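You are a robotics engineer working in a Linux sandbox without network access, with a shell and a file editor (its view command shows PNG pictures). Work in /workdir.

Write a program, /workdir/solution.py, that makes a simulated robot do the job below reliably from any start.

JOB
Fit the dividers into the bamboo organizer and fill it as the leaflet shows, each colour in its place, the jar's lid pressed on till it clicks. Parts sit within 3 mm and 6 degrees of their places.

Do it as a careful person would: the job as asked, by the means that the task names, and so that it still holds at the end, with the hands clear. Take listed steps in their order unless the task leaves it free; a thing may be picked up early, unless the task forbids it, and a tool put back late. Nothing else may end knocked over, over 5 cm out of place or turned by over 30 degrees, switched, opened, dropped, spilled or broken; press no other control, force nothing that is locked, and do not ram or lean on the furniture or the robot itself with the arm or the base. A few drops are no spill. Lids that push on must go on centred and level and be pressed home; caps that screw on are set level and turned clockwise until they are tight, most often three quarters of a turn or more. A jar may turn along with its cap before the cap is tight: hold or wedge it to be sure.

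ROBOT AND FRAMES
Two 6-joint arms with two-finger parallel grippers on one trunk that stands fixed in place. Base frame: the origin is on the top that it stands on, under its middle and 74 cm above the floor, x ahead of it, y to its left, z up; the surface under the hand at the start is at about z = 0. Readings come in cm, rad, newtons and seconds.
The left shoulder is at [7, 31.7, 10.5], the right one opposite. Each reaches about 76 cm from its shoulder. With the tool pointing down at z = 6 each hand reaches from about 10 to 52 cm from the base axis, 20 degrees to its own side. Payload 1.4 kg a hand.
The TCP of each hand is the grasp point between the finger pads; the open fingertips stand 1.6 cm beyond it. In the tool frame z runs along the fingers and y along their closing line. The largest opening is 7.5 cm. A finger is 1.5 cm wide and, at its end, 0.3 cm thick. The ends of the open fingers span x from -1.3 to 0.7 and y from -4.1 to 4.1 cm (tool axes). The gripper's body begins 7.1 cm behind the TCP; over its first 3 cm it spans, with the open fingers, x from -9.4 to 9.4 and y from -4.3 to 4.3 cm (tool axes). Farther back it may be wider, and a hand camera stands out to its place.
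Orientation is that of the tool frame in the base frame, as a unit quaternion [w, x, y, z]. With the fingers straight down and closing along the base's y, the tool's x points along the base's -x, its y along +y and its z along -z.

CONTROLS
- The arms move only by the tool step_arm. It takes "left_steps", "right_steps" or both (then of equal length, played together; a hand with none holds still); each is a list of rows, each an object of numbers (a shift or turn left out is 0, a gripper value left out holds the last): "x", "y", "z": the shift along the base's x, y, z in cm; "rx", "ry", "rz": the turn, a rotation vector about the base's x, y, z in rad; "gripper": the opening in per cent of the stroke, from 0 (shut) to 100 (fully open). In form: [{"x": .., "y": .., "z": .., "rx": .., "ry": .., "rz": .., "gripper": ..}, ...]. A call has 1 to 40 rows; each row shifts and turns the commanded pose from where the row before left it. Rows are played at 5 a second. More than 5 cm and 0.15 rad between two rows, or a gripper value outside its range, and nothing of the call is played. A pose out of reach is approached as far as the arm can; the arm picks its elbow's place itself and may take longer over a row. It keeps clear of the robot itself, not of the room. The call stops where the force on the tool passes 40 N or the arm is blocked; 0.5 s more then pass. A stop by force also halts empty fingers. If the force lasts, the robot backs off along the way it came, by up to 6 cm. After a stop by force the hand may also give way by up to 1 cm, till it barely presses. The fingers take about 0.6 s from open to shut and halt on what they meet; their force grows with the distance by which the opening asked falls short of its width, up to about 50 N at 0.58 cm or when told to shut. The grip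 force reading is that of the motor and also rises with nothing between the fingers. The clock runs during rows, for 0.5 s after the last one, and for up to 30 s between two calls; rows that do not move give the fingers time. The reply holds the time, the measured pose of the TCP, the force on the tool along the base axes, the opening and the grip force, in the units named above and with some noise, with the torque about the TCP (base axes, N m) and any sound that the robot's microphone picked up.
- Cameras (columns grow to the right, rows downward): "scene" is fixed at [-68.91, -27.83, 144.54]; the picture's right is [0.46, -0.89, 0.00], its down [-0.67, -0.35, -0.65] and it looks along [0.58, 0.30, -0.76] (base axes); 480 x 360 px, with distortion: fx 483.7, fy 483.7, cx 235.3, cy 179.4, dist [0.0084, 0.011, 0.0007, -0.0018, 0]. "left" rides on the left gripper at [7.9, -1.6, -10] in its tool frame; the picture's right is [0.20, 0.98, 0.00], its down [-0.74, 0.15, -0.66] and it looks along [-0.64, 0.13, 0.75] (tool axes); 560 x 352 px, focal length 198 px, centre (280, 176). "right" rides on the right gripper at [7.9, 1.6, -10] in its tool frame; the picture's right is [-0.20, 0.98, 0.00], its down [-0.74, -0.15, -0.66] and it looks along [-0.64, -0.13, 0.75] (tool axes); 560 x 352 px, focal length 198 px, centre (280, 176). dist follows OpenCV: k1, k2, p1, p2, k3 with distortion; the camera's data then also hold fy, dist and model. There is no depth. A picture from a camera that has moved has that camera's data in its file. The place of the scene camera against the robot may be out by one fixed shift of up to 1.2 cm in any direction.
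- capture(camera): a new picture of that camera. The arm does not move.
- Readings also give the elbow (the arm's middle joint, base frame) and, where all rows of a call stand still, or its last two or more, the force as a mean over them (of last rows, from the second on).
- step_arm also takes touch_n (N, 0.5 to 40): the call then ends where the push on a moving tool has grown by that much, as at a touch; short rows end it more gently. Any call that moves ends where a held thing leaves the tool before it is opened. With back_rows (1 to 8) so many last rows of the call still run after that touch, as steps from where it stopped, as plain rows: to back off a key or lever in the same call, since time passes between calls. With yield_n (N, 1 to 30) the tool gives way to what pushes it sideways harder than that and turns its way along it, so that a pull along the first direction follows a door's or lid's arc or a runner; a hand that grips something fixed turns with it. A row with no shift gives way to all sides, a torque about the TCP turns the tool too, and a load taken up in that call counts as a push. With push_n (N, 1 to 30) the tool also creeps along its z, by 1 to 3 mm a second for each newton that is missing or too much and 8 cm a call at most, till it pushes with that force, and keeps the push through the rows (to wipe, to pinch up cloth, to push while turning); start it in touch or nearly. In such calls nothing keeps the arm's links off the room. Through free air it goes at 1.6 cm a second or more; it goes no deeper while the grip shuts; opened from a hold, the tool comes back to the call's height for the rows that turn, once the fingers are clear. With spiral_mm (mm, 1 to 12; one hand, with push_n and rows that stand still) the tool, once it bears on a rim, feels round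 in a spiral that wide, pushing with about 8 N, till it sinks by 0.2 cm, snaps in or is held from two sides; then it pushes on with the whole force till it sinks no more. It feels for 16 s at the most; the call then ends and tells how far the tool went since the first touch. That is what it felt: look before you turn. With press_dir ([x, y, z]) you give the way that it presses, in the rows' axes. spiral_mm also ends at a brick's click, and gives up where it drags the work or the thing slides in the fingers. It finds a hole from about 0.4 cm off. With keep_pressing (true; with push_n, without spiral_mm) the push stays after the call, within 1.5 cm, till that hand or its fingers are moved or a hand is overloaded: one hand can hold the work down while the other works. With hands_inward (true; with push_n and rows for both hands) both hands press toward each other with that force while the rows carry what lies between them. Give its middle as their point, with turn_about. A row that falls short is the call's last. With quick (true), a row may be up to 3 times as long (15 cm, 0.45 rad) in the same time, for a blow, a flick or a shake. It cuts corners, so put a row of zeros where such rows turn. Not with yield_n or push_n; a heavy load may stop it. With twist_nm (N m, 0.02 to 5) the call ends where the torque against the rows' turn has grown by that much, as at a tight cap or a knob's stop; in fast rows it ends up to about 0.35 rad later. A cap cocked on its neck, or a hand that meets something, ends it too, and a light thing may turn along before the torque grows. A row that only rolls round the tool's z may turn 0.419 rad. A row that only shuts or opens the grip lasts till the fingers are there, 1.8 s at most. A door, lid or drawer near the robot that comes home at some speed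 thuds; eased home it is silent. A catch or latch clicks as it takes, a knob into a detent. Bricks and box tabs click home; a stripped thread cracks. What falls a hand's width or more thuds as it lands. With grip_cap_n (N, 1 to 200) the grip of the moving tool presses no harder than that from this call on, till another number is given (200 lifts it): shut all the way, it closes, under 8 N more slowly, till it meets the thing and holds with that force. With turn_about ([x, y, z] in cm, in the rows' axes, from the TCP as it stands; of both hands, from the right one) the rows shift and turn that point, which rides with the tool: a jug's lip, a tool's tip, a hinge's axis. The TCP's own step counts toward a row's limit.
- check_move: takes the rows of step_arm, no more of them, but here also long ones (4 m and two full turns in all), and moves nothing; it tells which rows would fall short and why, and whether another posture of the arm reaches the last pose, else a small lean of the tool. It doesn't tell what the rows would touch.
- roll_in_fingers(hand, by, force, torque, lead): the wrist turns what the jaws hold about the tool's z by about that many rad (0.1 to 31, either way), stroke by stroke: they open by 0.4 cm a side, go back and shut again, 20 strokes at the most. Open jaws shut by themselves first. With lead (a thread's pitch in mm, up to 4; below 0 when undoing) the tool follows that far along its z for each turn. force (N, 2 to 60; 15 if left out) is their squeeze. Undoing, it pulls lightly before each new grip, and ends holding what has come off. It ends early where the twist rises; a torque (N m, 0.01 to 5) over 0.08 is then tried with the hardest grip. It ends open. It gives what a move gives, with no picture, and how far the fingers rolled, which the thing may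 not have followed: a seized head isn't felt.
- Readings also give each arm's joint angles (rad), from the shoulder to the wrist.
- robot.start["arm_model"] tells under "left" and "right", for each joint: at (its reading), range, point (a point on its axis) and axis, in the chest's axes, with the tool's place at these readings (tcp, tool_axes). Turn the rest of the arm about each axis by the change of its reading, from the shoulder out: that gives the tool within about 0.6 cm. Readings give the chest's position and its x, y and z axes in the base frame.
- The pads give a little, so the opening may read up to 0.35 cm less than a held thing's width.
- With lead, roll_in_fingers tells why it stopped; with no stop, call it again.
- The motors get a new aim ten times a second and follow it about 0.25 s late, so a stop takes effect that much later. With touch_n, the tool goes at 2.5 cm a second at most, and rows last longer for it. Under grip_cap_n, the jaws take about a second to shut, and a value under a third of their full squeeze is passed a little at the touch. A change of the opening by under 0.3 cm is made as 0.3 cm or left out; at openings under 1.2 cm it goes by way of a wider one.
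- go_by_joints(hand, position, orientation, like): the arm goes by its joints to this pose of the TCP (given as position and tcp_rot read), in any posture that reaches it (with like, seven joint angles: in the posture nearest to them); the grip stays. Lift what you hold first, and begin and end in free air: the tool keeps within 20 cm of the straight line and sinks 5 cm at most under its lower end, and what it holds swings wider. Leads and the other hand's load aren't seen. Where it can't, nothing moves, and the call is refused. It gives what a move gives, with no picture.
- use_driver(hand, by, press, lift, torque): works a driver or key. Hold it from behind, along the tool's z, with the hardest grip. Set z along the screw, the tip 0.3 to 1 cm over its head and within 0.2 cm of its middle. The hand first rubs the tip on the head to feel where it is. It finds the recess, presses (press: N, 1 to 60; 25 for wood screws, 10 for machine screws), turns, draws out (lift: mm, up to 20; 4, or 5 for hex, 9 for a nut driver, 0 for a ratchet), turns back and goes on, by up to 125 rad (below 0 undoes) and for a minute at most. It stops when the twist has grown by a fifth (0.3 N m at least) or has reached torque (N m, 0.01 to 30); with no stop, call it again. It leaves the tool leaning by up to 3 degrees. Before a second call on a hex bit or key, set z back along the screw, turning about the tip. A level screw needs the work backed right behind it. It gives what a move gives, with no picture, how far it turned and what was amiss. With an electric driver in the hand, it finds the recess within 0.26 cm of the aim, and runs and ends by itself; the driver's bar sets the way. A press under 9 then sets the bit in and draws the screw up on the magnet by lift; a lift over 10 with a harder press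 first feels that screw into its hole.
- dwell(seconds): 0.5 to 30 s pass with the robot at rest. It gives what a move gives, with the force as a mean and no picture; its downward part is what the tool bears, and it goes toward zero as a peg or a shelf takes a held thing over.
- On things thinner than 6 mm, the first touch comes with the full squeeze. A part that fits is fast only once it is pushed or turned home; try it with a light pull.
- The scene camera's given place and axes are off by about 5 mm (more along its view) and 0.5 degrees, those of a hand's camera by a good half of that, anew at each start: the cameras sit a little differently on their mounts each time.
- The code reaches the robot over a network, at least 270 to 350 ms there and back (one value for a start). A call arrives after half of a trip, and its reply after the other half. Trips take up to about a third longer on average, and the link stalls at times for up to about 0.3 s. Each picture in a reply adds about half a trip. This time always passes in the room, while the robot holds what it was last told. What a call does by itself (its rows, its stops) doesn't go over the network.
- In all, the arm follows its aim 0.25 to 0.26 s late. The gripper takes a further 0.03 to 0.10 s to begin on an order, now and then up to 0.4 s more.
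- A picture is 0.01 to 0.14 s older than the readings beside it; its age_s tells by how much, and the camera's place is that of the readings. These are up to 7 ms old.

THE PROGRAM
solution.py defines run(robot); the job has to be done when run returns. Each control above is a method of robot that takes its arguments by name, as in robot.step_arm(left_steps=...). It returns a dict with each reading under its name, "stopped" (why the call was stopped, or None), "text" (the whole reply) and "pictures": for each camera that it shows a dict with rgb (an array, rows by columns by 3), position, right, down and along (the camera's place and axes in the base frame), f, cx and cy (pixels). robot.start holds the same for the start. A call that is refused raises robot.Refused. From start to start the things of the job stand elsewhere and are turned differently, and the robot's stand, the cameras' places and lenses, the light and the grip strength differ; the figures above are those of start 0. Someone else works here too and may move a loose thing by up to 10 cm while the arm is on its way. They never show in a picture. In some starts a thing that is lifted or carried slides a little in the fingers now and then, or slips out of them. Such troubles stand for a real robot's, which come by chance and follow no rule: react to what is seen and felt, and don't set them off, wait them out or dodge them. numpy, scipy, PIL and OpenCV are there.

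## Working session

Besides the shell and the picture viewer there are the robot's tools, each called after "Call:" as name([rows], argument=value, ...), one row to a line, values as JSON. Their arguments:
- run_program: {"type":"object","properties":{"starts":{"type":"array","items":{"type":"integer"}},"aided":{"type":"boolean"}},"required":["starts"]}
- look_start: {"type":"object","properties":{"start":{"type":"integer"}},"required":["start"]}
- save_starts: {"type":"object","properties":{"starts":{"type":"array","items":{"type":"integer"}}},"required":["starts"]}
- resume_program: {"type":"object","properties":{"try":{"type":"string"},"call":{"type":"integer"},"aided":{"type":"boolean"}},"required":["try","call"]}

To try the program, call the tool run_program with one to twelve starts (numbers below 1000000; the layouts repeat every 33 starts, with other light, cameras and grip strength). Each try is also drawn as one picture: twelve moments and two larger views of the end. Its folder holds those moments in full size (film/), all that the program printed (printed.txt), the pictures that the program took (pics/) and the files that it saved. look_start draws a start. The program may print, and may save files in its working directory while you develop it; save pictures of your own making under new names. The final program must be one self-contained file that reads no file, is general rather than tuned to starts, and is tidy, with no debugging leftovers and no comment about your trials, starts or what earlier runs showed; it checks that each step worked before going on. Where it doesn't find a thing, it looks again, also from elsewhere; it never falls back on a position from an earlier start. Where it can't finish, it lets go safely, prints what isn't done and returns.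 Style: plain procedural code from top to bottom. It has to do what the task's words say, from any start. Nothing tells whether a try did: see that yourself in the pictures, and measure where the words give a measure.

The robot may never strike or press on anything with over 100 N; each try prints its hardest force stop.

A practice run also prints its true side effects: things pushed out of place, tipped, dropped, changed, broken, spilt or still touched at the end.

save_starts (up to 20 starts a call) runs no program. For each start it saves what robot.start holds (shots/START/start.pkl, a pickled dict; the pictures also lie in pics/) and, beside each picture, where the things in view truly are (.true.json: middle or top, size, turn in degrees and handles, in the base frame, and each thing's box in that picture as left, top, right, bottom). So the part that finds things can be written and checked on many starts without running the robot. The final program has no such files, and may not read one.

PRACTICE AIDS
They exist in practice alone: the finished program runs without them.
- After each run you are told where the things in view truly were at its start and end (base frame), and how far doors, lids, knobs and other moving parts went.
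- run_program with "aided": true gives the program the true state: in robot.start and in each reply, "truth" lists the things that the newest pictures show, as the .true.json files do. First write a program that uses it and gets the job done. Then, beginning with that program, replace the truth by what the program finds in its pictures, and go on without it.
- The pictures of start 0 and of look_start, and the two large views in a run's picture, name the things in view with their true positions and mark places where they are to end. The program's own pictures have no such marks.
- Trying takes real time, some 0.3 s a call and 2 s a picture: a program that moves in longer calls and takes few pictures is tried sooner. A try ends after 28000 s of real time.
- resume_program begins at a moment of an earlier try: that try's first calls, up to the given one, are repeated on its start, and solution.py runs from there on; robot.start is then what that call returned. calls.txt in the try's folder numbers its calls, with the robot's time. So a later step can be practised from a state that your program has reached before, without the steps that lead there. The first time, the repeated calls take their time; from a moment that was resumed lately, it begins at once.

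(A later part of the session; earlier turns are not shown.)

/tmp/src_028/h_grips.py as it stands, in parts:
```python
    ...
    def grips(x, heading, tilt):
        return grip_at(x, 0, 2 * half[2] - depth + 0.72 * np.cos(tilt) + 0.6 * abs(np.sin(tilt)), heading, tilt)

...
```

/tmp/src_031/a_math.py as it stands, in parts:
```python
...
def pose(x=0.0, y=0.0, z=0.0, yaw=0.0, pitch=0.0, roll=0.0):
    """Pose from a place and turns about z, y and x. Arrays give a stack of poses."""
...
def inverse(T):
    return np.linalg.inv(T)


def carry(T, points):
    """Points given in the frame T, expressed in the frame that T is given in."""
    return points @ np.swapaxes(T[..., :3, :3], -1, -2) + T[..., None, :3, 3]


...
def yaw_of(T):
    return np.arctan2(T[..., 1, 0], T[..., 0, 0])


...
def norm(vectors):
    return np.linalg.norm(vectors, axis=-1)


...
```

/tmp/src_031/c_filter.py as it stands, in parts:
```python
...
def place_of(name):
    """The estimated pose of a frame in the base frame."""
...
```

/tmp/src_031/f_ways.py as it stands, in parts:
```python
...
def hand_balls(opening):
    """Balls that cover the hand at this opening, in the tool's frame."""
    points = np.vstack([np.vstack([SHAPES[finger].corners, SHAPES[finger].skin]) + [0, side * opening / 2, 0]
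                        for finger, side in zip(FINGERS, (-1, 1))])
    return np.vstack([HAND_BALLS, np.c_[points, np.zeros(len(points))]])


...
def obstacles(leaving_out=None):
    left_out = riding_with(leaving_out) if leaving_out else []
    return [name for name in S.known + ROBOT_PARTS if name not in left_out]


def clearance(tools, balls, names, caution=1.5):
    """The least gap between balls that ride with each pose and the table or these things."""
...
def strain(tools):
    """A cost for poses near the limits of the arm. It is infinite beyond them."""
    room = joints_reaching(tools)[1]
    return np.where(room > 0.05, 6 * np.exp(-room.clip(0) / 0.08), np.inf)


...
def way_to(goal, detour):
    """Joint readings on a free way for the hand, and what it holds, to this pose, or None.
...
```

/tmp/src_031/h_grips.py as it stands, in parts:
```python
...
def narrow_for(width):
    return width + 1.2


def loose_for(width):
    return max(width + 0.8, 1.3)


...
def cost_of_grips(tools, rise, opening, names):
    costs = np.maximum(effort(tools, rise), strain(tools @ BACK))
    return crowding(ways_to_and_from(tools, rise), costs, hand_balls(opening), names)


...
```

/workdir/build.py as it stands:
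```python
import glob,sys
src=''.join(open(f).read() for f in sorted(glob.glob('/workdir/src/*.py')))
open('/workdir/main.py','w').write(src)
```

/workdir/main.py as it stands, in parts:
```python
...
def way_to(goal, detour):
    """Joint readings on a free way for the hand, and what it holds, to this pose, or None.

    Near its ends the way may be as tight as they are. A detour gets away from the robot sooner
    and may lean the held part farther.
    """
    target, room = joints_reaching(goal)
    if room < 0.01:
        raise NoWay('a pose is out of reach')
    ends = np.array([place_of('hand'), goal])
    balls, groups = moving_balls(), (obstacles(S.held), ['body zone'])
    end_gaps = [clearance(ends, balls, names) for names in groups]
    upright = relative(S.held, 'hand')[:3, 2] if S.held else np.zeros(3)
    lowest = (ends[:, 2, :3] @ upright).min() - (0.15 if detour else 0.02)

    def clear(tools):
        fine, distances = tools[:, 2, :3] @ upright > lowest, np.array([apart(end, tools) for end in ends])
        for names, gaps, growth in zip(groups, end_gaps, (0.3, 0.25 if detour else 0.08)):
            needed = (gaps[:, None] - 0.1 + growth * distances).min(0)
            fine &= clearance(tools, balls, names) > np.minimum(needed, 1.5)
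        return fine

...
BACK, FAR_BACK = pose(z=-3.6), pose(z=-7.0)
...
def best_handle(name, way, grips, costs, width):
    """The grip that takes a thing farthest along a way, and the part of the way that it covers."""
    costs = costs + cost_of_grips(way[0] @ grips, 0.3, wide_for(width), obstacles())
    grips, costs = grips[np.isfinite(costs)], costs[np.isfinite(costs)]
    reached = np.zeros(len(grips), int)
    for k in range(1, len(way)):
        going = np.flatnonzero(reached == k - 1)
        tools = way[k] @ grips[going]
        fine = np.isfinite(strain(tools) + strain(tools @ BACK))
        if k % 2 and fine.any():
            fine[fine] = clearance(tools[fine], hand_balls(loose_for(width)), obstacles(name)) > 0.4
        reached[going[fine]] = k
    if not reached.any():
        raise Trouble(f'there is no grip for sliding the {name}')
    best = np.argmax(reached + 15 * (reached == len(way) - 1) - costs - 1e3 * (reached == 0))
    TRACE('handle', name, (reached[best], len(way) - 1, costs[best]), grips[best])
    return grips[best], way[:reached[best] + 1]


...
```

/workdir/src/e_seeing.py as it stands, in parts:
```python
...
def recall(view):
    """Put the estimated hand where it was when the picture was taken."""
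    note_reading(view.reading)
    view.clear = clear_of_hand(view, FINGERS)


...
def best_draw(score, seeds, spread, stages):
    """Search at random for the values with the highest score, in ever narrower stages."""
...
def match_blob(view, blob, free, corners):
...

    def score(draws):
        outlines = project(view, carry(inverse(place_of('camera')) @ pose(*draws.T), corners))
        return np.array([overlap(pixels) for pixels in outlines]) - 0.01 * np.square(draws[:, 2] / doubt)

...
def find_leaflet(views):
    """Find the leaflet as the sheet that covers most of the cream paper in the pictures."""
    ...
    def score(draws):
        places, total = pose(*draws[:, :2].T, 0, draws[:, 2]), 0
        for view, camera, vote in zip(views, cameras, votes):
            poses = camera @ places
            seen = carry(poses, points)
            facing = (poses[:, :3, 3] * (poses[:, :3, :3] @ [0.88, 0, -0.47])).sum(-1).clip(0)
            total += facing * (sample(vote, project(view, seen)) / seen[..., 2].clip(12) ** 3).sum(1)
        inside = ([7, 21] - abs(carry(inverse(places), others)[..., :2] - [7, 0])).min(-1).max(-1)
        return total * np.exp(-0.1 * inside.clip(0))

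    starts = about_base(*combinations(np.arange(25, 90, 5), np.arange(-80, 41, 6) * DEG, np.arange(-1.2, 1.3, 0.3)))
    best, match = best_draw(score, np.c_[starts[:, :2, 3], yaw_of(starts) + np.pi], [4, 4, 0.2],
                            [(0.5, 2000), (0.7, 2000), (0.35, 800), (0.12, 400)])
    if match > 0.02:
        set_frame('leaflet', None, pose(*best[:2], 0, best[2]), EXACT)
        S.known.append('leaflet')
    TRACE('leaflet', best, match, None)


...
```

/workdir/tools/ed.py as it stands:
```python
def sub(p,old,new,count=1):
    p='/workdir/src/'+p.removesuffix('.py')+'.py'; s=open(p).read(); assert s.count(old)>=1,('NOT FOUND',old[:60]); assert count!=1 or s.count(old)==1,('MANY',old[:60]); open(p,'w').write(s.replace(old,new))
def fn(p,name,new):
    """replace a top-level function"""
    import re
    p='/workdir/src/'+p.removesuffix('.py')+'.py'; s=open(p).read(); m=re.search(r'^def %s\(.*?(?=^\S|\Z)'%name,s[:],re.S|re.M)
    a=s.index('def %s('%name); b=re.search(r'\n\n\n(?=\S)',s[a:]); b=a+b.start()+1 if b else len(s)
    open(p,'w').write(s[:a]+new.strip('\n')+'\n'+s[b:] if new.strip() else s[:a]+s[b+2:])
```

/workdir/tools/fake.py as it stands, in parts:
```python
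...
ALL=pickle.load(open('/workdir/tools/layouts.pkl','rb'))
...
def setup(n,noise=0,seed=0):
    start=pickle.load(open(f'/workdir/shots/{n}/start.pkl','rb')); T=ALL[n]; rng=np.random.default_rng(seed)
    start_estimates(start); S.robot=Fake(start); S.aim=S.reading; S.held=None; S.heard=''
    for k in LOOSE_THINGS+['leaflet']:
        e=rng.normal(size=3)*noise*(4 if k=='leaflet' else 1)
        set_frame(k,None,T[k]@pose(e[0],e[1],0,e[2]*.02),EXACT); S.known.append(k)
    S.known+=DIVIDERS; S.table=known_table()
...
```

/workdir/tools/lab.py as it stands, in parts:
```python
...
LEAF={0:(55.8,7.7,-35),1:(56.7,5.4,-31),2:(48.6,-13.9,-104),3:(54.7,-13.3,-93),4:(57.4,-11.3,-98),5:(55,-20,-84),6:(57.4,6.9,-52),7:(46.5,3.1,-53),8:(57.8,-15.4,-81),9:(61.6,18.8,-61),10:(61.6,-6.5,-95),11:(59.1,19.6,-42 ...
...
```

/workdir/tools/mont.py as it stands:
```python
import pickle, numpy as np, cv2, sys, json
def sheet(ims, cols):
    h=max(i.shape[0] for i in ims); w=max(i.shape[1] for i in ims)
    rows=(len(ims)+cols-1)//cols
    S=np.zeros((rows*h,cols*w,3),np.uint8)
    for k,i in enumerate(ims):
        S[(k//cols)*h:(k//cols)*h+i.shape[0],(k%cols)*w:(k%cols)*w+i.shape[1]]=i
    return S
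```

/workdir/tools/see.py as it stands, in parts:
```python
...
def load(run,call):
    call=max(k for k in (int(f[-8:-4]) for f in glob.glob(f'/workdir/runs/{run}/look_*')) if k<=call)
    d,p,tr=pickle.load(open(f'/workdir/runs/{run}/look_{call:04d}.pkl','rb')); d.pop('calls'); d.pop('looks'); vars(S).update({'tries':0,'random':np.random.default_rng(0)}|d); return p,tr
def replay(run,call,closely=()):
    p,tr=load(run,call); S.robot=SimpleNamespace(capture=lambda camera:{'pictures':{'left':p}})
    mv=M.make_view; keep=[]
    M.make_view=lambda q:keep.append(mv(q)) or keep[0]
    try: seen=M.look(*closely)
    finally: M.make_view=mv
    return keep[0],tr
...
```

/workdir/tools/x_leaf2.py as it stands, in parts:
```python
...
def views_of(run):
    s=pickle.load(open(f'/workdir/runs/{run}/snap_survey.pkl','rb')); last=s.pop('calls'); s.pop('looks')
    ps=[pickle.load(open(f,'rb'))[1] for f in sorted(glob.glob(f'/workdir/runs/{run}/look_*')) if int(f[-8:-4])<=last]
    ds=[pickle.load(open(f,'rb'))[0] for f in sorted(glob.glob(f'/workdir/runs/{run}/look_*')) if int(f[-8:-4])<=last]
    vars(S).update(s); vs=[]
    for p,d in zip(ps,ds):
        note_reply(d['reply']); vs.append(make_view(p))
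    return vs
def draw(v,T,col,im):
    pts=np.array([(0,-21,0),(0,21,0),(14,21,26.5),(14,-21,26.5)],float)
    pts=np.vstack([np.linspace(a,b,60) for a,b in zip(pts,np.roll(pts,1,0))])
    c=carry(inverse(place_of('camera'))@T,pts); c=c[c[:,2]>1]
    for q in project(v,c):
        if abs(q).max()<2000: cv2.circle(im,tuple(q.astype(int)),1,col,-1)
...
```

```bash
cd /workdir; cat src/i_put.py src/z_run.py
```

```text
# ---------------------------------------------------------------- putting parts in

# A divider's stance: the depths of its leading and its other end under the rim, and its shift lengthwise.
HOVERING = np.array([-0.35, -1.75, -0.19])
# Offsets from the seat at which a part is tried, one after the other.
TRIAL_OFFSETS = pose([0, -0.1, 0.1, 0.2, -0.2, -0.1, 0.1], [0, 0.1, -0.12, 0.2, -0.2, 0, 0.3])


def tool_over_seat(name, offset):
    """The tool's pose that holds the part at this offset from its seat."""
    return seat_of(name) @ offset @ S.turn @ relative('hand', name)


def off_seat(name):
    """The part's shift and turn away from its seat, along the seat's axes."""
    offsets = inverse(seat_of(name)) @ place_of(name) @ inverse(PARTS[name].turns)
    offset = to_twist(offsets[np.trace(offsets, axis1=1, axis2=2).argmax()])
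    return offset * [1, 1, 1, 1, 1, len(PARTS[name].turns) <= 2]


def turn_on_seat(name):
    return pose(yaw=yaw_of(inverse(seat_of(name)) @ place_of(name)))


def slanted(name, stances):
    """A divider's offsets from its seat in these stances."""
    leading, other, along = stances.T
    return pose(along, 0, PARTS[name].entry - (leading + other) / 2,
                pitch=(leading - other) / (2 * SHAPES[name].half[0]))


def stance_of(name):
    along, _, height, _, pitch, _ = off_seat(name)
    slant = pitch * SHAPES[name].half[0]
    return np.array([PARTS[name].entry - height + slant, PARTS[name].entry - height - slant, along])


def wiggle(rows, size):
    """Offsets that sweep to and fro: lengthwise, crosswise and about the upright axis."""
    phase = S.random.uniform(0, 100) + np.arange(rows)
    size = size * np.minimum(1, np.arange(rows)[::-1] / 2)
    return pose(size * np.sin(0.8 * phase), size * np.sin(1.13 * phase), 0, 0.08 * size * np.sin(0.61 * phase))


def choose_turn(name):
    """Choose which way round the held part goes in. A divider that has swung too far is levelled first."""
    item = PARTS[name]
    tools = seat_of(name) @ item.turns @ relative('hand', name)
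    costs = cost_of_grips(tools, item.entry + 1.2, loose_for(item.width), obstacles(name))
    if costs.min() > 8 and name in DIVIDERS and norm(difference(S.grip, relative('hand', name))[3:]) > 7 * DEG:
        level(name)
        tools = seat_of(name) @ item.turns @ relative('hand', name)
        costs = cost_of_grips(tools, item.entry + 1.2, loose_for(item.width), obstacles(name))
    if not np.isfinite(costs.min()):
        gaps = clearance(tools, hand_balls(S.opening), obstacles(name))
        costs = np.where(gaps > -0.15, effort(tools, item.entry + 1.2) - 10 * gaps, np.inf)
    if not np.isfinite(costs.min()):
        raise NoWay(f'the {name} cannot be put in as it is held')
    S.turn = item.turns[(costs + 0.02 * apart(place_of('hand'), tools)).argmin()]


def line_up(name, offset):
    """Bring the held part to just over its way in, guided by the camera."""
    item = PARTS[name]
    start = offset @ (slanted(name, HOVERING) if name in DIVIDERS else pose(z=item.entry + 0.3))
    for height, tolerance in ((0.3, 0.2), (0, 0.1), (0, 0.07)):
        look(item.home)
        goal = tool_over_seat(name, raised(start, height))
        if S.lost & {name, item.home, 'organizer'} or apart(place_of('hand'), goal) > 4:
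            raise Trouble(f'the {name} or its place has moved')
        settle(goal, tolerance)
    TRACE('over', name, off_seat(name), None)


def take_stance(name, offset, stance, rows, sweep=0.0):
    """Lead a divider to a stance, with a sideways sweep of its other end. Gives the stance that it reaches."""
    shares = np.arange(1, rows + 1) / rows
    wave = sweep * np.sin(2 * np.pi * shares) / 2
    offsets = offset @ slanted(name, S.stance + shares[:, None] * (np.array(stance) - S.stance))
    aims = reading_for(tool_over_seat(name, offsets @ pose(y=wave, yaw=-wave / SHAPES[name].half[0])))
    play(list(pose(*S.trail) @ aims))
    S.stance = np.array(stance)
    TRACE('start', name, off_seat(name), np.r_[stance_of(name), S.reply['left_contact_force']])
    return stance_of(name)


def start_in_grooves(name, offset):
    """Lower one end of a divider into its groove, push it home and let the other follow. Tells if it did.

    If an end catches, the next try starts that much farther from it.
    """
    S.stance, S.trail = HOVERING, difference(S.reading, S.aim)[:3]
    for depth in (0.2, 0.33, 0.46):
        take_stance(name, offset, HOVERING + [depth, depth, 0], 1)
        S.trail[:2] = difference(S.reading, S.aim)[:2]
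    take_stance(name, offset, (0.6, -0.8, -0.15), 4)
    take_stance(name, offset, (0.65, -0.6, 0.25), 3)
    if take_stance(name, offset, (0.8, 0.45, 0.45), 10, 0.15)[:2].sum() < 0.5 and push() > 3:
        S.lead = max(S.lead - 0.14, -0.35)
        return False
    take_stance(name, offset, (1.3, 1.35, 0.4), 8, 0.3)
    # The organizer slides along with the divider, and an end that catches turns it in the fingers.
    loosen_on_table('organizer', 0.25, 0.015)
    loosen(name, [0.05, 0.005, 0.05, 0.001, 0.07, 0.001], relative('hand', name) @ PADS)
    look('organizer')
    TRACE('started', name, off_seat(name), stance_of(name))
    leading, other, _ = stance_of(name)
    if min(leading, other) < 0.36:
        S.lead = np.clip(S.lead + (0.08 if leading > other else -0.14), -0.35, 0.25)
        return False
    hold_to(name, 'organizer', PARTS[name].place @ pose(0.05, 0, off_seat(name)[2]), [0.1, 0.1, 9, 9, 9, 0.01])
    return True


def push():
    return S.reply['left_contact_force'][2]


def lower(name, offset, bottom):
    """Lower the part with a light push, wiggling it where it catches. Tells if it got down."""
    aim = height = lowest = off_seat(name)[2]
    stalls, free = 0, np.clip(push(), -1, 1)
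    while stalls < 5:
        tight = stalls > 0 or name in DIVIDERS[2:] and 1.7 < height < 2.9
        before, aim = aim, max(aim - (0.3 if tight else 0.55), height - (0.45 if stalls % 2 else 0.75), bottom - 0.3)
        rows, size = (10, 0.1 + 0.07 * stalls) if tight else (3, 0)
        offsets = offset @ pose(z=np.linspace(before, aim, rows + 1)[1:]) @ wiggle(rows, size)
        play(list(reading_for(tool_over_seat(name, offsets))))
        height = off_seat(name)[2]
        TRACE('lower', name, np.array([aim, height, stalls]), np.array(S.reply['left_contact_force']))
        if height < bottom + (0.25 if push() - free > 4 else 0.15):
            return True
        stalls = stalls + 1 if push() - free > 4 or height > lowest - 0.12 else 0
        lowest = min(lowest, height)
    return False


def press_down(limit, way):
    """Lower the held part by this way, or until it snaps or pushes back this hard. Tells if it snapped."""
    free, lowest = np.clip(push(), -1, 1), S.reading[2, 3] - way
    for _ in range(int(way / 0.14) + 8):
        play([raised(S.aim, -0.07), raised(S.aim, -0.14)])
        TRACE('press', '', S.reading[2, 3] - lowest, np.array(S.reply['left_contact_force']))
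        snapped = 'snap' in S.reply['text'] or 'click' in S.reply['text']
        if snapped or push() - free > limit or S.reading[2, 3] < lowest:
            break
    if push() - free > 6:
        play([raised(S.aim, S.reading[2, 3] + 0.1 - S.aim[2, 3])])
    return snapped


def move_to_middle(name):
    """Move the held part, and what it sits in, to the middle of its place in the organizer."""
    item = PARTS[name]
    place = item.place if item.home == 'organizer' else PARTS[item.home].place @ item.place
    for _ in range(6):
        miss = (place_of('organizer') @ place - place_of(name))[:2, 3]
        TRACE('middle', name, miss, S.reply['left_contact_force'])
        if norm(miss) < 0.05:
            return
        nudge(np.r_[miss, 0, 0, 0, 0])


def touch_down(name):
    """Bring the held part, which hangs over its seat, down to it. The lid is pressed on."""
    home = PARTS[name].home
    look(home)
    settle(tool_over_seat(name, pose(z=0.9 if name == 'lid' else 0.15)), 0.09)
    if name == 'lid':
        S.snapped = press_down(34, off_seat(name)[2] + 0.3)
        loosen_on_table('jar', 0.2, 0.01)
        allow_for_moving('lid')
    look(home)
    if name == 'lid' and S.snapped:
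        hold_to('lid', 'jar', PARTS['lid'].place, [0.03, 0.03, 9, 9, 9, 9])
    move_to_middle(name)


def leave_in_place(name):
    item = PARTS[name]
    let_go()
    set_frame(name, item.home, item.place, np.repeat([0.2, 0.02], 3))
    loosen_on_table('organizer', 0.1, 0.01)
    if item.home != 'organizer':
        loosen_on_table(item.home, 0.2, 0.02)
    S.fallen.discard(name)


def goes_in(name, offset):
    """Try the held part at this offset from its seat. If it catches, lift it out again."""
    item = PARTS[name]
    if name in DIVIDERS:
        offset = pose(S.lead, offset[1, 3])
    line_up(name, offset)
    if name in DIVIDERS:
        inside = start_in_grooves(name, offset) and lower(name, np.eye(4), 0)
    else:
        inside = lower(name, offset, 1.1 if name == 'lid' else 0.7)
    if not inside:
        TRACE('caught', name, off_seat(name), None)
        slide(raised(place_of('hand'), item.entry + 1.3 - off_seat(name)[2]), 0.4)
        allow_for_moving(name)
        loosen_on_table('organizer', 0.2, 0.02)
    return inside


def put_in(name):
    """Put the held part onto its seat and let go of it."""
    S.lead = 0
    for count, offset in enumerate(TRIAL_OFFSETS):
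        if count and (count % 3 == 0 or name not in look().seen):
            # The part's outline shows better over the place where it was taken.
            with suppress(NoWay):
                travel(raised(S.taken_from, 3.5) @ relative('hand', name))
                allow_for_moving(name)
                look()
        choose_turn(name)
        travel(tool_over_seat(name, pose(z=PARTS[name].entry + 1.2)))
        if goes_in(name, offset):
            break
    else:
        raise Trouble(f'the {name} does not go in')
    if name not in DIVIDERS:
        touch_down(name)
    leave_in_place(name)


def centre(name):
    """Grip a part that stands in its cell and slide it to the middle. A closed jar is held by its lid."""
    item = handle = PARTS[name]
    grips = item.grips
    if 'lid' in riding_with(name)[1:]:
        handle = PARTS['lid']
        grips = handle.place @ handle.grips
    costs = cost_of_grips(place_of(name) @ grips, 0.4, narrow_for(handle.width), obstacles()) + handle.costs[:, None]
    grasp(name, grips[cheapest_grip(name, grips, costs)], 0.15, handle.width)
    S.turn = turn_on_seat(name)
    if name == 'stand':
        S.turn = item.turns[apart(S.turn, item.turns).argmin()]
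    touch_down(name)
    leave_in_place(name)


# ---------------------------------------------------------------- the job

def error_of(name):
    """How far a part is from its seat: sideways, and up or down at its worst corner."""
    offset = off_seat(name)
    return norm(offset[:2]), abs(offset[2]) + abs(offset[3:5]) @ SHAPES[name].half[1::-1]


def near_seat(name):
    aside, height = error_of(name)
    return name != S.held and aside < 0.9 and height < (0.7 if name == 'lid' else 0.35)


def sits_well(name, tolerance):
    TRACE('sits', name, off_seat(name), name in S.lost)
    centred = name not in LOOSE_IN_CELLS or error_of(name)[0] < tolerance
    return is_there(name) and near_seat(name) and centred and (name != 'lid' or S.snapped)


def inspect(name):
    """Measure a part in its place. One that is loose in its cell is looked at from several sides."""
    item, seat = PARTS[name], seat_of(name)
    azimuth = polar(seat)[1]
    if name in DIVIDERS:
        headings = azimuth + wrap(yaw_of(seat) + np.array([-2.2, -0.9, 0.9, 2.2]) - azimuth)
        headings, seen = sorted(headings, key=lambda heading: abs(heading - azimuth))[:3], 0
    else:
        headings, seen = azimuth + np.array([0.7, -0.7, 0]), int(name in look(item.home, name).seen)
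    for heading in headings:
        if seen < (3 if name in LOOSE_IN_CELLS else 1):
            with suppress(NoWay):
                seen += name in look_at(seat[:3, 3] + [0, 0, 4], heading, name).seen
    if not seen:
        S.lost.add(name)
    elif near_seat(name) and name != 'lid':
        # Knowing that it stands on its floor makes the measurement of its place sharper.
        hold_to(name, item.home, item.place @ turn_on_seat(name), [9, 9, 0.01, 0.002, 0.002, 9])


def recover():
    """After a trouble, see what the fingers still hold and take the hand clear."""
    name, S.held = S.held, None
    send([{}] * 3)
    if name and still_holds():
        S.held = name
    elif name:
        TRACE('dropped', name, place_of('hand')[:3, 3], None)
        for part in riding_with(name)[::-1]:
            attach(part, None)
            S.known.remove(part)
        if name not in ('stand', 'lid'):
            S.fallen.add(name)
        set_opening(wide_for(S.width))
    with suppress(Trouble):
        if S.held:
            slide(raised(place_of('hand'), lift_for(name)), 0.5)
        elif name:
            slide(place_of('hand') @ pose(z=-2), 0.6)
            slide(raised(place_of('hand'), max(10 - place_of('hand')[2, 3], 0)))
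        elif clearance(place_of('hand')[None], hand_balls(S.opening), obstacles() + ['body zone'])[0] < 1:
            slide(place_of('hand') @ BACK, 0.6)
    look()


def pick_up(name):
    """Take a part so that it can be put in. If that needs it, first move the part or what is in the way."""
    for attempt in range(7):
        if stands_upright(name) or name in DIVIDERS:
            with suppress(NoGrip):
                return grasp(name, choose_grip(name), lift_for(name))
        can_be_taken = np.isfinite(cost_of_usual_grips(name).min())
        if can_be_taken and stands_upright(name) and attempt % 2 == 0:
            make_way_for(name)
        elif not can_be_taken and S.frames[name].parent == 'rack' and attempt == 0:
            drag('rack', cost_of_emptying)
        else:
            try:
                shift(name)
            except NoGrip:
                clear_round(name)
    raise NoGrip(f'there is no grip for the {name}')


def see_to(name):
    """Get a part into its place, trying again when something goes wrong. Tells if it is there."""
    taken_in_try, S.tried = 0, []
    for tries, tolerance in enumerate(np.linspace(0.17, 0.26, 10)):
        try:
            for needed in ('organizer', PARTS[name].home, S.frames[name].parent, name):
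                if needed not in (None, 'hand', S.held):
                    search_for(needed)
            if S.held and tries > taken_in_try + 1:
                put_aside(name)
            if not near_seat(name):
                if not S.held:
                    taken_in_try = tries
                    pick_up(name)
                put_in(name)
            elif tries and not sits_well(name, tolerance):
                centre(name)
            inspect(name)
            if sits_well(name, tolerance):
                return True
        except NotFound as trouble:
            print(f'Stopped: {trouble}.')
            break
        except Trouble as trouble:
            TRACE('trouble', name, trouble, None)
            recover()
    return sits_well(name, np.inf)


def prepare():
    """Find everything, and bring the organizer and the rack within reach."""
    survey()
    TRACE('snap', 'survey', missing(), None)
    for _ in range(6):
        try:
            search_for('organizer')
            search_for('rack')
            arrange()
            middle = place_of('organizer')[:3, 3] + [0, 0, 3]
            if not turn_organizer_right([look_at(middle, polar(pose(*middle))[1], tilt=24 * DEG)], 1.08):
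                TRACE('snap', 'arranged', None, None)
                return
        except NotFound:
            raise
        except Trouble as trouble:
            TRACE('trouble', 'arrange', trouble, None)
            recover()


def out_of_place():
    """Look over the filled organizer. Gives the things in it that do not sit well."""
    azimuth, things = polar(place_of('organizer'))[1], [name for name in PARTS if name not in DIVIDERS]
    for name in LOOSE_IN_CELLS:
        loosen_on_table(name, 0.06, 0.01)
    for aside in (-0.5, 0.5):
        with suppress(NoWay):
            look_at(place_of('organizer')[:3, 3] + [0, 0, 5], azimuth + aside, *things, tilt=24 * DEG)
    return [name for name in things if not sits_well(name, 0.26)]


def leave():
    """Put down what the hand still holds, and take it clear of everything."""
    if S.held:
        with suppress(Trouble):
            put_aside(S.held)
    if S.held:
        with suppress(Trouble):
            press_down(3, lowest_point(S.held))
        with suppress(Trouble):
            let_go()
    for azimuth in (-40, 0, -70):
        with suppress(Trouble):
            return travel(around(24, azimuth * DEG, 17, 0.3))


def run(robot):
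    S.robot = robot
    start_estimates(robot.start)
    # The stand and the jar are measured again once they have taken the lipsticks and the lid.
    to_do = [*DIVIDERS, *POLISHES, 'stand', *LIPSTICKS, 'stand', 'jar', 'lid', 'jar']
    try:
        prepare()
        for _ in range(3):
            while to_do and see_to(to_do[0]):
                TRACE('snap', to_do[0], True, None)
                to_do.pop(0)
            if to_do:
                break
            to_do = out_of_place()
            if not to_do:
                break
    except (Trouble, robot.Refused) as trouble:
        TRACE('trouble', 'run', trouble, None)
        print(f'Stopped: {trouble}.')
    with suppress(robot.Refused):
        leave()
    print('Not done: ' + ', '.join(dict.fromkeys(to_do)) + '.' if to_do else 'All parts are in place.')
```

```bash
cd /workdir; export OMP_NUM_THREADS=1 OPENBLAS_NUM_THREADS=1; python3 - <<'E'
import sys; sys.path.insert(0,'tools')
from ed import *
sub('j_drag','''    reached = np.zeros(len(grips), int)
    for k in range(1, len(way)):
        going = np.flatnonzero(reached == k - 1)
        tools = way[k] @ grips[going]
        fine = np.isfinite(strain(tools) + strain(tools @ BACK))
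        if k % 2 and fine.any():
            fine[fine] = clearance(tools[fine], hand_balls(loose_for(width)), obstacles(name)) > 0.4
        reached[going[fine]] = k
''','''
    def free(tools):
        return np.isfinite(strain(tools)) & (clearance(tools, hand_balls(loose_for(width)), obstacles(name)) > 0.5)

    reached, going = np.zeros(len(grips), int), np.arange(len(grips))
    for k in range(1, len(way), 2):
        going = going[free(way[k] @ grips[going])]
        # The hand can stop only where it has room to draw back.
        reached[going[free(way[k] @ grips[going] @ BACK)]] = k
''')
E
python3 build.py; python3 - <<'E'
import sys; sys.path.insert(0,'/workdir/tools')
from lab import *
import fake
fake.setup(3)
print(clearance(np.zeros((0,4,4)),hand_balls(3),obstacles()), strain(np.zeros((0,4,4))))
E
grep -n "no free way" runs/031_*/log.txt runs/030_*/log.txt | cut -c1-220
```

```text
[] []
runs/031_start74/log.txt:295: 853 TROUBLE stand there is no free way at ['centre', 'grasp', 'close_on', 'travel']
runs/031_start74/log.txt:298: 860 TROUBLE stand there is no free way at ['centre', 'grasp', 'close_on', 'travel']
runs/031_start74/log.txt:301: 867 TROUBLE stand there is no free way at ['centre', 'grasp', 'close_on', 'travel']
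runs/031_start74/log.txt:304: 874 TROUBLE stand there is no free way at ['centre', 'grasp', 'close_on', 'travel']
runs/031_start75/log.txt:309: 791 TROUBLE stand there is no free way at ['centre', 'grasp', 'close_on', 'travel']
runs/031_start75/log.txt:312: 798 TROUBLE stand there is no free way at ['centre', 'grasp', 'close_on', 'travel']
runs/031_start75/log.txt:315: 805 TROUBLE stand there is no free way at ['centre', 'grasp', 'close_on', 'travel']
runs/031_start75/log.txt:318: 812 TROUBLE stand there is no free way at ['centre', 'grasp', 'close_on', 'travel']
runs/031_start75/log.txt:321: 819 TROUBLE stand there is no free way at ['centre', 'grasp', 'close_on', 'travel']
runs/031_start82/log.txt:354: 873 TROUBLE stand there is no free way at ['centre', 'grasp', 'close_on', 'travel']
runs/031_start82/log.txt:357: 880 TROUBLE stand there is no free way at ['centre', 'grasp', 'close_on', 'travel']
```

```bash
cd /workdir/tools; export OMP_NUM_THREADS=1 OPENBLAS_NUM_THREADS=1; sed -n 288,315p ../runs/031_start74/log.txt | cut -c1-160; cat > /tmp/a.py <<'E'
import sys; sys.path.insert(0,'/workdir/tools')
from see import *
v,tr=replay('031_start74',853,('stand',))
item=PARTS['stand']; grips=item.grips
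costs = cost_of_grips(place_of('stand') @ grips, 0.4, narrow_for(item.width), obstacles()) + item.costs[:, None]
print(costs.T)
b=np.unravel_index(costs.argmin(),costs.shape); g=place_of('stand')@grips[b]
print('open',S.opening,'hand now gap',clearance(place_of('hand')[None],hand_balls(S.opening),obstacles()))
for z in range(0,12): print(z,clearance((g@pose(z=-z))[None],hand_balls(S.opening),obstacles()).round(2),strain(g@pose(z=-z)).round(1),end=' | ')
print(); print(np.round(place_of('hand')[:3,3],1),np.round(g[:3,3],1))
for d in (False,True): print(way_to(g@BACK,d))
E
python3 /tmp/a.py
```

```text
 838 middle purple lipstick [0.03 0.01] [-0.8, 0.0, -0.5]
 841 SITS purple lipstick [-0.01 -0.02  0.   -0.   -0.    0.  ] 
 841 RESULT purple lipstick True
 841 SNAP purple_lipstick
 848 SITS stand [ 0.14  0.14  0.01 -0.17  0.07  0.04] 
 848 SITS stand [ 0.14  0.14  0.01 -0.17  0.07  0.04] 
 849 grip stand cost 3.5 [ 0.38 -0.    5.9 ] tilt 24
 853 TROUBLE stand there is no free way at ['centre', 'grasp', 'close_on', 'travel']
 855 SITS stand [ 0.15  0.14  0.01 -0.15  0.07  0.08] 
 856 grip stand cost 5.3 [ 0.53 -0.    5.81] tilt 40
 860 TROUBLE stand there is no free way at ['centre', 'grasp', 'close_on', 'travel']
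 862 SITS stand [ 0.15  0.14  0.01 -0.14  0.08  0.12] 
 863 grip stand cost 5.7 [-1.24  0.    5.87] tilt 32
 867 TROUBLE stand there is no free way at ['centre', 'grasp', 'close_on', 'travel']
 869 SITS stand [ 0.15  0.15  0.01 -0.13  0.08  0.14] 
 870 grip stand cost 5.7 [ 2.16 -0.    5.87] tilt 32
 874 TROUBLE stand there is no free way at ['centre', 'grasp', 'close_on', 'travel']
 876 SITS stand [ 0.15  0.15  0.01 -0.12  0.09  0.14] 
 883 SITS stand [ 0.15  0.15  0.01 -0.09  0.08  0.17] 
 883 RESULT stand True
 883 SNAP stand
 884 grip jar cost 2.2 [ 0.19 -0.33  6.11] tilt 24
 898 closed jar 4.89 30.4
 906 weak lid 0.50 len 24
 914 over jar [-0.02  0.01  4.46 -0.1   0.07  0.  ] None
 915 lower jar [3.91 3.86 0.  ] [ 0.2  0.1 -0.2]
 916 lower jar [3.36 3.32 0.  ] [ 0.9  0.4 -0.4]
 917 lower jar [2.81 2.79 0.  ] [-1.7 -0.5 -1. ]
[[ inf  inf  inf  inf  inf  inf  inf  inf  inf  inf  inf  inf  inf  inf 7.3   inf  inf  inf  inf  inf  inf]
 [ inf  inf  inf 6.08 4.97 5.69 6.89  inf  inf  inf  inf 3.48 4.14 5.33  inf  inf  inf  inf 5.33 5.66 6.84]]
open 4.78 hand now gap [1.59]
0 [0.22] 0.1 | 1 [0.59] 0.1 | 2 [0.94] 0.2 | 3 [1.34] 0.2 | 4 [1.41] 0.3 | 5 [1.43] 0.6 | 6 [1.43] 1.0 | 7 [1.58] 1.7 | 8 [2.] 3.1 | 9 [2.] inf | 10 [2.] inf | 11 [2.] inf | 
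[53.2 28.6 12.8] [54.6 26.   6.4]
None
None
```

```bash
cd /workdir; export OMP_NUM_THREADS=1 OPENBLAS_NUM_THREADS=1; python3 - <<'E'
import sys; sys.path.insert(0,'tools')
from ed import *
sub('f_ways','''    Near its ends the way may be as tight as they are. A detour gets away from the robot sooner
    and may lean the held part farther.
''','''    Near its ends the way may be as tight as they are. A detour gets away from the robot sooner,
    but may pass closer to things and lean the held part farther.
''')
sub('f_ways','''        for names, gaps, growth in zip(groups, end_gaps, (0.3, 0.25 if detour else 0.08)):
            needed = (gaps[:, None] - 0.1 + growth * distances).min(0)
            fine &= clearance(tools, balls, names) > np.minimum(needed, 1.5)
''','''        for names, gaps, (growth, most) in zip(groups, end_gaps, margins):
            needed = (gaps[:, None] - 0.1 + growth * distances).min(0)
            fine &= clearance(tools, balls, names) > np.minimum(needed, most)
''')
sub('f_ways','''    end_gaps = [clearance(ends, balls, names) for names in groups]
''','''    end_gaps = [clearance(ends, balls, names) for names in groups]
    margins = ((0.25, 1.1), (0.25, 1.5)) if detour else ((0.3, 1.5), (0.08, 1.5))
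''')
E
python3 build.py; cd tools; python3 /tmp/a.py | tail -12; (time python3 fake.py) 2>&1 | cut -c1-230
```

```text
[[ inf  inf  inf  inf  inf  inf  inf  inf  inf  inf  inf  inf  inf  inf 7.3   inf  inf  inf  inf  inf  inf]
 [ inf  inf  inf 6.08 4.97 5.69 6.89  inf  inf  inf  inf 3.48 4.14 5.33  inf  inf  inf  inf 5.33 5.66 6.84]]
open 4.78 hand now gap [1.59]
0 [0.22] 0.1 | 1 [0.59] 0.1 | 2 [0.94] 0.2 | 3 [1.34] 0.2 | 4 [1.41] 0.3 | 5 [1.43] 0.6 | 6 [1.43] 1.0 | 7 [1.58] 1.7 | 8 [2.] 3.1 | 9 [2.] inf | 10 [2.] inf | 11 [2.] inf | 
[53.2 28.6 12.8] [54.6 26.   6.4]
None
[[-0.03  0.76  0.76  1.43  1.19 -1.09]
 [-0.    0.76  0.89  1.29  1.2  -1.06]]
0 [org 21/21 c0 t0] r32 az-10 h-6 c9 r46 az21 h43 c0 li7.5 7s
1 [org 27/27 c0 t0] [rac 3/3 c2 t25] r38 az-16 h-18 c18 r53 az10 h23 c0 se5.0 li7.4 7s
2 [org 39/39 c2 t16] [rac 21/21 c12 t56] r44 az-35 h-21 c46 r56 az-14 h-2 c0 se4.5 !way first cross divider [org 5/5 c1 t16] r44 az-35 h-32 fi4.4 sh5.5 li7.5 9s
3 [org 23/23 c1 t16] [rac 29/29 c6 t56] r44 az-30 h-37 c31 r56 az-6 h-5 c0 li7.6 6s
4 [org 17/17 c1 t16] [rac 27/27 c8 t56] r38 az-31 h-25 c25 r56 az-14 h-2 c0 li7.5 7s
5 [org 29/29 c1 t0] [rac 17/31 c13 t56] [rac 15/15 c4 t50] r44 az-10 h-24 c35 r56 az-33 h-5 c0 fi4.4 li7.5 8s
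6 [org 25/25 c0 t0] [rac 5/5 c3 t36] r35 az-13 h-16 c25 r55 az11 h11 c0 li7.4 8s
7 [org 21/21 c0 t0] r32 az-9 h-12 c13 r52 az20 h20 c0 li7.5 7s
8 [org 35/35 c1 t32] [rac 13/37 c18 t56] [rac 25/25 c5 t56] r48 az-14 h-45 c44 r54 az-39 h17 c0 st4.7 li7.6 7s
9 [org 21/21 c0 t0] [rac 5/5 c2 t25] r31 az-12 h-6 c10 r49 az12 h43 c0 li7.9 8s
10 [org 39/39 c1 t16] [rac 19/27 c6 t56] [rac 9/9 c3 t36] r34 az-4 h-45 c22 r56 az-13 h7 c0 fi4.2 se4.2 li7.5 8s
11 [org 19/19 c0 t0] r33 az-12 h-9 c12 r50 az22 h-4 c0 te5.0 li7.5 6s
12 [org 23/23 c0 t0] [rac 5/5 c3 t36] r32 az-5 h-16 c24 r54 az17 h14 c0 ye6.2 li7.5 8s
13 [org 21/21 c0 t0] [rac 19/19 c11 t36] r31 az-9 h-13 c15 r53 az5 h24 c0 li7.5 7s
14 [org 39/39 c3 t16] [rac 23/29 c17 t56] [rac 7/7 c3 t36] r45 az-9 h-58 c40 r56 az-30 h1 c0 sh4.1 st5.1 li7.6 7s
15 [org 21/21 c0 t0] [rac 9/9 c3 t36] r32 az-3 h-14 c7 r48 az19 h41 c0 li7.4 8s
16 [org 35/35 c2 t16] [rac 15/29 c8 t56] [rac 15/15 c4 t36] r41 az-7 h-57 c29 r56 az-24 h-1 c0 fi4.2 se4.2 sh4.1 li7.7 7s
17 [org 31/31 c0 t0] [rac 5/5 c3 t36] r33 az-10 h-16 c24 r54 az16 h10 c0 bl5.7 li7.6 8s
18 [org 27/27 c0 t0] r33 az-13 h-14 c10 r49 az26 h33 c0 ye4.5 li7.4 6s
19 [org 33/33 c4 t32] [rac 33/33 c8 t56] r48 az-32 h-51 c45 r55 az-7 h-8 c0 sh5.3 st5.1 li7.6 6s
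20 [org 27/27 c0 t0] [rac 7/7 c3 t36] r34 az-10 h-17 c13 r52 az15 h21 c0 te4.6 ye5.9 li7.5 8s
21 [org 25/25 c0 t0] r33 az-5 h-16 c23 r54 az21 h2 c0 li7.6 6s
22 [org 17/17 c1 t0] [rac 29/29 c14 t56] r43 az-33 h-28 c31 r56 az-11 h1 c0 li7.6 7s
23 [org 19/19 c0 t0] r31 az-8 h-13 c17 r51 az19 h3 c0 ye10.4 li7.6 6s
24 [org 33/33 c0 t0] [rac 5/5 c2 t25] r33 az-12 h-16 c13 r52 az12 h21 c0 li7.6 8s
25 [org 19/19 c0 t0] r33 az-13 h-11 c18 r51 az25 h27 c0 te5.6 li7.6 7s
26 [org 23/23 c0 t0] [rac 5/5 c3 t25] r33 az-5 h-14 c12 r52 az17 h22 c0 li7.5 8s
27 [org 23/23 c0 t0] [rac 9/9 c3 t44] r34 az-9 h-15 c18 r52 az17 h29 c0 li7.5 8s
28 [org 25/25 c0 t0] [rac 5/5 c2 t25] r32 az-9 h-11 c16 r53 az10 h21 c0 te6.9 li7.5 8s
29 [org 23/23 c0 t0] r31 az-10 h-0 c8 r48 az19 h49 c3 li7.6 6s
30 [org 25/25 c0 t0] r30 az-8 h-13 c18 r52 az14 h12 c0 li7.9 6s
31 [org 25/25 c0 t0] [rac 5/5 c3 t25] r35 az-9 h-13 c13 r52 az13 h22 c0 se4.2 li7.4 8s
32 [org 29/29 c0 t0] [rac 11/11 c4 t36] r34 az-12 h-18 c9 r49 az11 h38 c0 li7.4 8s

real	4m2.677s
user	3m51.727s
sys	0m10.726s
```

```bash
cd /workdir/tools; export OMP_NUM_THREADS=1 OPENBLAS_NUM_THREADS=1; cat > /tmp/a.py <<'E'
import sys; sys.path.insert(0,'/workdir/tools')
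from x_leaf2 import *
runs={}
for d in sorted(glob.glob('/workdir/runs/0*_start*')):
    if glob.glob(d+'/snap_survey.pkl') and int(d.split('/')[-1][:3])>=21: runs[int(d.split('start')[1])]=d.split('/')[-1]
for run in runs.values():
    vs=views_of(run); n=int(run.split('start')[1])%33; x,y,a=LEAF[n]; T=pose(x,y,0,a*DEG); out=[]
    first=[vs[k] for k in (2,8,1,0,3,4,5)]
    for sel,known in ((first,['organizer']),(vs[9:12]+first,list(S.known))):
        S.known=list(known); find_leaflet(sel)
        E=inverse(T)@place_of('leaflet'); e=carry(E,np.array([[0,-21,0],[0,21,0.]])); out.append([e[0,0],e[1,0],E[1,3]])
    print(run,n,np.round(out,1).tolist())
E
python3 /tmp/a.py; cat /workdir/tools/full_dev.py; diff /workdir/tools/full_dev.py /workdir/solution.py
```

```text
021_start41 8 [[-6.0, -0.9, -2.4], [0.4, 0.8, -0.7]]
021_start51 18 [[-3.0, -0.7, 0.8], [-1.6, -1.0, 0.5]]
021_start52 19 [[-63.7, -64.4, -3.4], [-62.5, -64.6, -15.2]]
021_start53 20 [[1.1, 1.5, 0.2], [0.9, 1.7, 0.3]]
021_start57 24 [[-0.6, 0.1, -0.1], [-1.2, -0.0, -0.1]]
021_start59 26 [[-0.7, -0.7, 0.3], [-0.3, -0.8, 0.1]]
021_start61 28 [[-4.9, 1.8, 0.9], [1.3, 0.4, -1.1]]
027_start34 1 [[-2.3, -1.3, -1.4], [-2.3, -1.7, -1.5]]
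027_start45 12 [[-0.9, 0.8, 0.9], [-0.2, 0.3, 0.5]]
027_start56 23 [[-2.5, -1.7, 1.3], [-2.2, -2.1, 1.2]]
027_start86 20 [[-6.1, 3.1, 2.1], [1.2, 1.4, -0.2]]
027_start91 25 [[-1.5, -0.3, -0.6], [-0.9, -1.4, -0.6]]
027_start94 28 [[-4.8, 1.9, 1.1], [2.8, -0.1, -1.5]]
029_start0 0 [[-1.3, 0.4, -1.9], [-0.7, 0.3, -2.1]]
029_start11 11 [[-0.2, 1.2, 0.1], [-0.0, 1.4, -0.1]]
029_start3 3 [[-7.0, -3.9, -1.1], [-1.8, -2.1, 1.0]]
029_start7 7 [[-1.7, 1.2, 0.9], [1.6, 0.7, -0.0]]
030_start36 3 [[-7.3, -4.8, -1.4], [-1.8, -2.8, 0.7]]
030_start38 5 [[-0.3, -1.5, 3.0], [-0.4, -0.5, 3.1]]
030_start42 9 [[-3.0, -1.4, 1.4], [-2.6, -1.3, 1.8]]
030_start43 10 [[-1.7, 1.2, -0.6], [-3.1, 1.7, -0.7]]
030_start47 14 [[-4.2, 0.4, -0.8], [2.7, 0.1, -0.7]]
030_start63 30 [[-4.0, -2.2, 1.5], [-3.6, -2.3, 1.5]]
031_start50 17 [[-0.2, -0.1, -3.0], [-0.0, -0.4, -3.4]]
031_start74 8 [[0.1, 1.0, 1.0], [1.1, 0.3, 0.5]]
031_start75 9 [[-2.3, -1.4, 2.2], [-2.8, -1.3, 2.1]]
031_start76 10 [[-52.3, -45.5, -39.2], [-55.4, -45.5, -35.4]]
031_start80 14 [[-2.3, -1.2, -1.4], [2.9, 2.0, -0.0]]
031_start82 16 [[-58.2, -42.6, -36.9], [-0.2, 1.4, 0.9]]
import sys; sys.path.insert(0,'/workdir/tools')
from devrun import *
def run(robot):
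    try: M.run(Wrap(robot)); save('end'); final(robot)
    except Exception: log('CRASH',traceback.format_exc()); print('CRASH')
    log('time',time.time()-D.t0)
```

```bash
cd /workdir; export OMP_NUM_THREADS=1 OPENBLAS_NUM_THREADS=1; python3 - <<'E'
import sys; sys.path.insert(0,'tools')
from ed import *
sub('e_seeing','''    def score(draws):
        places, total = pose''','''    def score(draws, nearest=22):
        places, total = pose''')
sub('e_seeing','seen[..., 2].clip(12) ** 3','seen[..., 2].clip(nearest) ** 3')
sub('e_seeing','''[(0.5, 2000), (0.7, 2000), (0.35, 800), (0.12, 400)])
    if match > 0.02:
''','''[(0.5, 2000), (0.7, 2000), (0.35, 800)])
    if match > 0.02:
        # Close views get their full weight only now, since any pale patch near the camera would outvote the sheet.
        best = best_draw(lambda draws: score(draws, 12), [best], [4, 4, 0.2], [(1, 1500), (0.5, 800), (0.15, 400)])[0]
''')
E
python3 build.py; cd tools; python3 /tmp/a.py
```

```text
021_start41 8 [[-5.2, -0.9, -2.2], [0.4, 1.0, -0.8]]
021_start51 18 [[-2.5, -1.1, 0.6], [-1.2, -0.3, 0.4]]
021_start52 19 [[-64.1, -65.2, -8.8], [-0.2, -1.3, 2.0]]
021_start53 20 [[1.2, 1.8, 0.2], [1.2, 1.0, -0.1]]
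021_start57 24 [[-1.1, -0.1, 0.0], [-1.0, -0.0, -0.2]]
021_start59 26 [[-0.5, -0.4, 0.3], [-0.1, -0.9, -0.0]]
021_start61 28 [[-4.5, 1.1, 0.4], [1.1, 0.8, -0.9]]
027_start34 1 [[-2.0, -1.7, -1.6], [-1.6, -1.8, -1.8]]
027_start45 12 [[-1.0, 0.2, 0.5], [-0.7, 0.2, 0.4]]
027_start56 23 [[-2.3, -1.5, 1.4], [-2.2, -1.4, 1.2]]
027_start86 20 [[-5.6, 2.9, 2.2], [1.2, 1.1, -0.1]]
027_start91 25 [[-1.3, -0.2, -0.4], [-1.4, -0.8, -0.6]]
027_start94 28 [[-4.9, 2.0, 0.9], [2.4, 0.0, -1.4]]
029_start0 0 [[-1.1, -0.3, -2.0], [-0.7, -0.1, -2.1]]
029_start11 11 [[-0.2, 1.2, 0.1], [-0.1, 1.3, -0.0]]
029_start3 3 [[-6.6, -4.2, -0.9], [-1.5, -2.2, 1.0]]
029_start7 7 [[-1.3, 1.2, 0.9], [1.6, 0.8, 0.1]]
030_start36 3 [[-7.3, -4.0, -1.3], [-1.4, -2.9, 0.6]]
030_start38 5 [[-0.4, -1.6, 3.0], [-0.5, -0.8, 3.0]]
030_start42 9 [[-3.0, -1.4, 1.5], [-2.5, -0.9, 1.8]]
030_start43 10 [[-1.7, 0.8, -0.6], [-2.2, 1.5, -0.5]]
030_start47 14 [[-4.0, -0.4, -0.8], [2.7, 0.1, -0.7]]
030_start63 30 [[-3.8, -2.2, 1.5], [-3.5, -2.5, 1.4]]
031_start50 17 [[-0.2, 0.2, -3.3], [-0.6, -0.5, -3.3]]
031_start74 8 [[0.7, 0.2, -0.7], [1.0, 0.3, 0.4]]
031_start75 9 [[-2.7, -1.7, 1.9], [-2.5, -1.3, 1.9]]
031_start76 10 [[-52.6, -45.6, -39.3], [-2.0, 1.3, -0.6]]
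031_start80 14 [[-2.4, -1.6, -1.6], [3.0, 1.6, -0.3]]
031_start82 16 [[-4.6, -1.6, -4.8], [0.2, 2.0, 1.2]]
```

```bash
cd /workdir/tools; export OMP_NUM_THREADS=1 OPENBLAS_NUM_THREADS=1; cat > /tmp/b.py <<'E'
import sys; sys.path.insert(0,'/workdir/tools')
from x_leaf2 import *
for d in sorted(glob.glob('/workdir/runs/0*_start*')):
    if glob.glob(d+'/snap_survey.pkl') and int(d.split('/')[-1][:3])>=21:
        f=sorted(glob.glob(d+'/look_*'))[9]; s=pickle.load(open(f,'rb'))[0]; n=int(d.split('start')[1])%33; x,y,a=LEAF[n]; T=pose(x,y,0,a*DEG)
        E=inverse(T)@s['frames']['leaflet'].local; e=carry(E,np.array([[0,-21,0],[0,21,0.]]))
        if abs(e[:,0]).max()>4 or 'leaflet' not in s['known']: print(d[-12:],n,'leaflet' in s['known'],np.round([e[0,0],e[1,0],E[1,3]],1),s['frames']['leaflet'].local[:2,3].round(),round(yaw_of(s['frames']['leaflet'].local)/DEG))
E
python3 /tmp/b.py
```

```text
/021_start41 8 True [-5.8 -0.6 -1.9] [ 55. -13.] -88
/021_start52 19 True [-61.9 -82.3 -13.5] [26. 54.] 71
/021_start61 28 True [-4.7  2.1  1.1] [49. 12.] -54
/027_start86 20 True [-5.1  2.6  2.1] [52. 12.] -54
/027_start94 28 True [-5.   1.6  0.7] [48. 12.] -54
s/028_start3 3 True [-7.3 -4.  -1.4] [54. -8.] -98
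s/029_start3 3 True [-6.4 -3.3 -1.1] [54. -8.] -97
/030_start36 3 True [-7.2 -3.7 -1.4] [54. -8.] -98
/030_start63 30 True [-4.3 -2.4  1.4] [52. 14.] -52
/031_start76 10 True [-49.8 -64.6 -40.7] [26. 54.] 64
/031_start82 16 True [-5.1 -2.2 -5.5] [50. -8.] -107
```

```bash
cd /workdir/tools; export OMP_NUM_THREADS=1 OPENBLAS_NUM_THREADS=1; cat > /tmp/b.py <<'E'
import sys; sys.path.insert(0,'/workdir/tools')
from x_leaf2 import *
ims=[]
for run in ('031_start76','021_start52'):
    vs=views_of(run); n=int(run.split('start')[1])%33; x,y,a=LEAF[n]
    for v in [vs[k] for k in (0,8,1,2,3,4)]:
        recall(v); im=v.rgb[...,::-1].astype(np.uint8).copy(); draw(v,pose(x,y,0,a*DEG),(0,255,0),im); draw(v,pose(26,54,0,66*DEG),(0,0,255),im); ims.append(im[:300])
cv2.imwrite('/workdir/v/a.png',cv2.resize(sheet(ims,3),None,fx=.8,fy=.8))
import fake
print([round(norm(fake.ALL[n]['organizer'][:2,3]-LEAF[n][:2])) for n in range(33)])
E
python3 /tmp/b.py
```

```text
[24, 20, 21, 18, 24, 26, 20, 24, 21, 23, 14, 19, 17, 23, 14, 24, 19, 24, 22, 16, 13, 22, 27, 26, 21, 23, 20, 21, 16, 21, 22, 20, 22]
```

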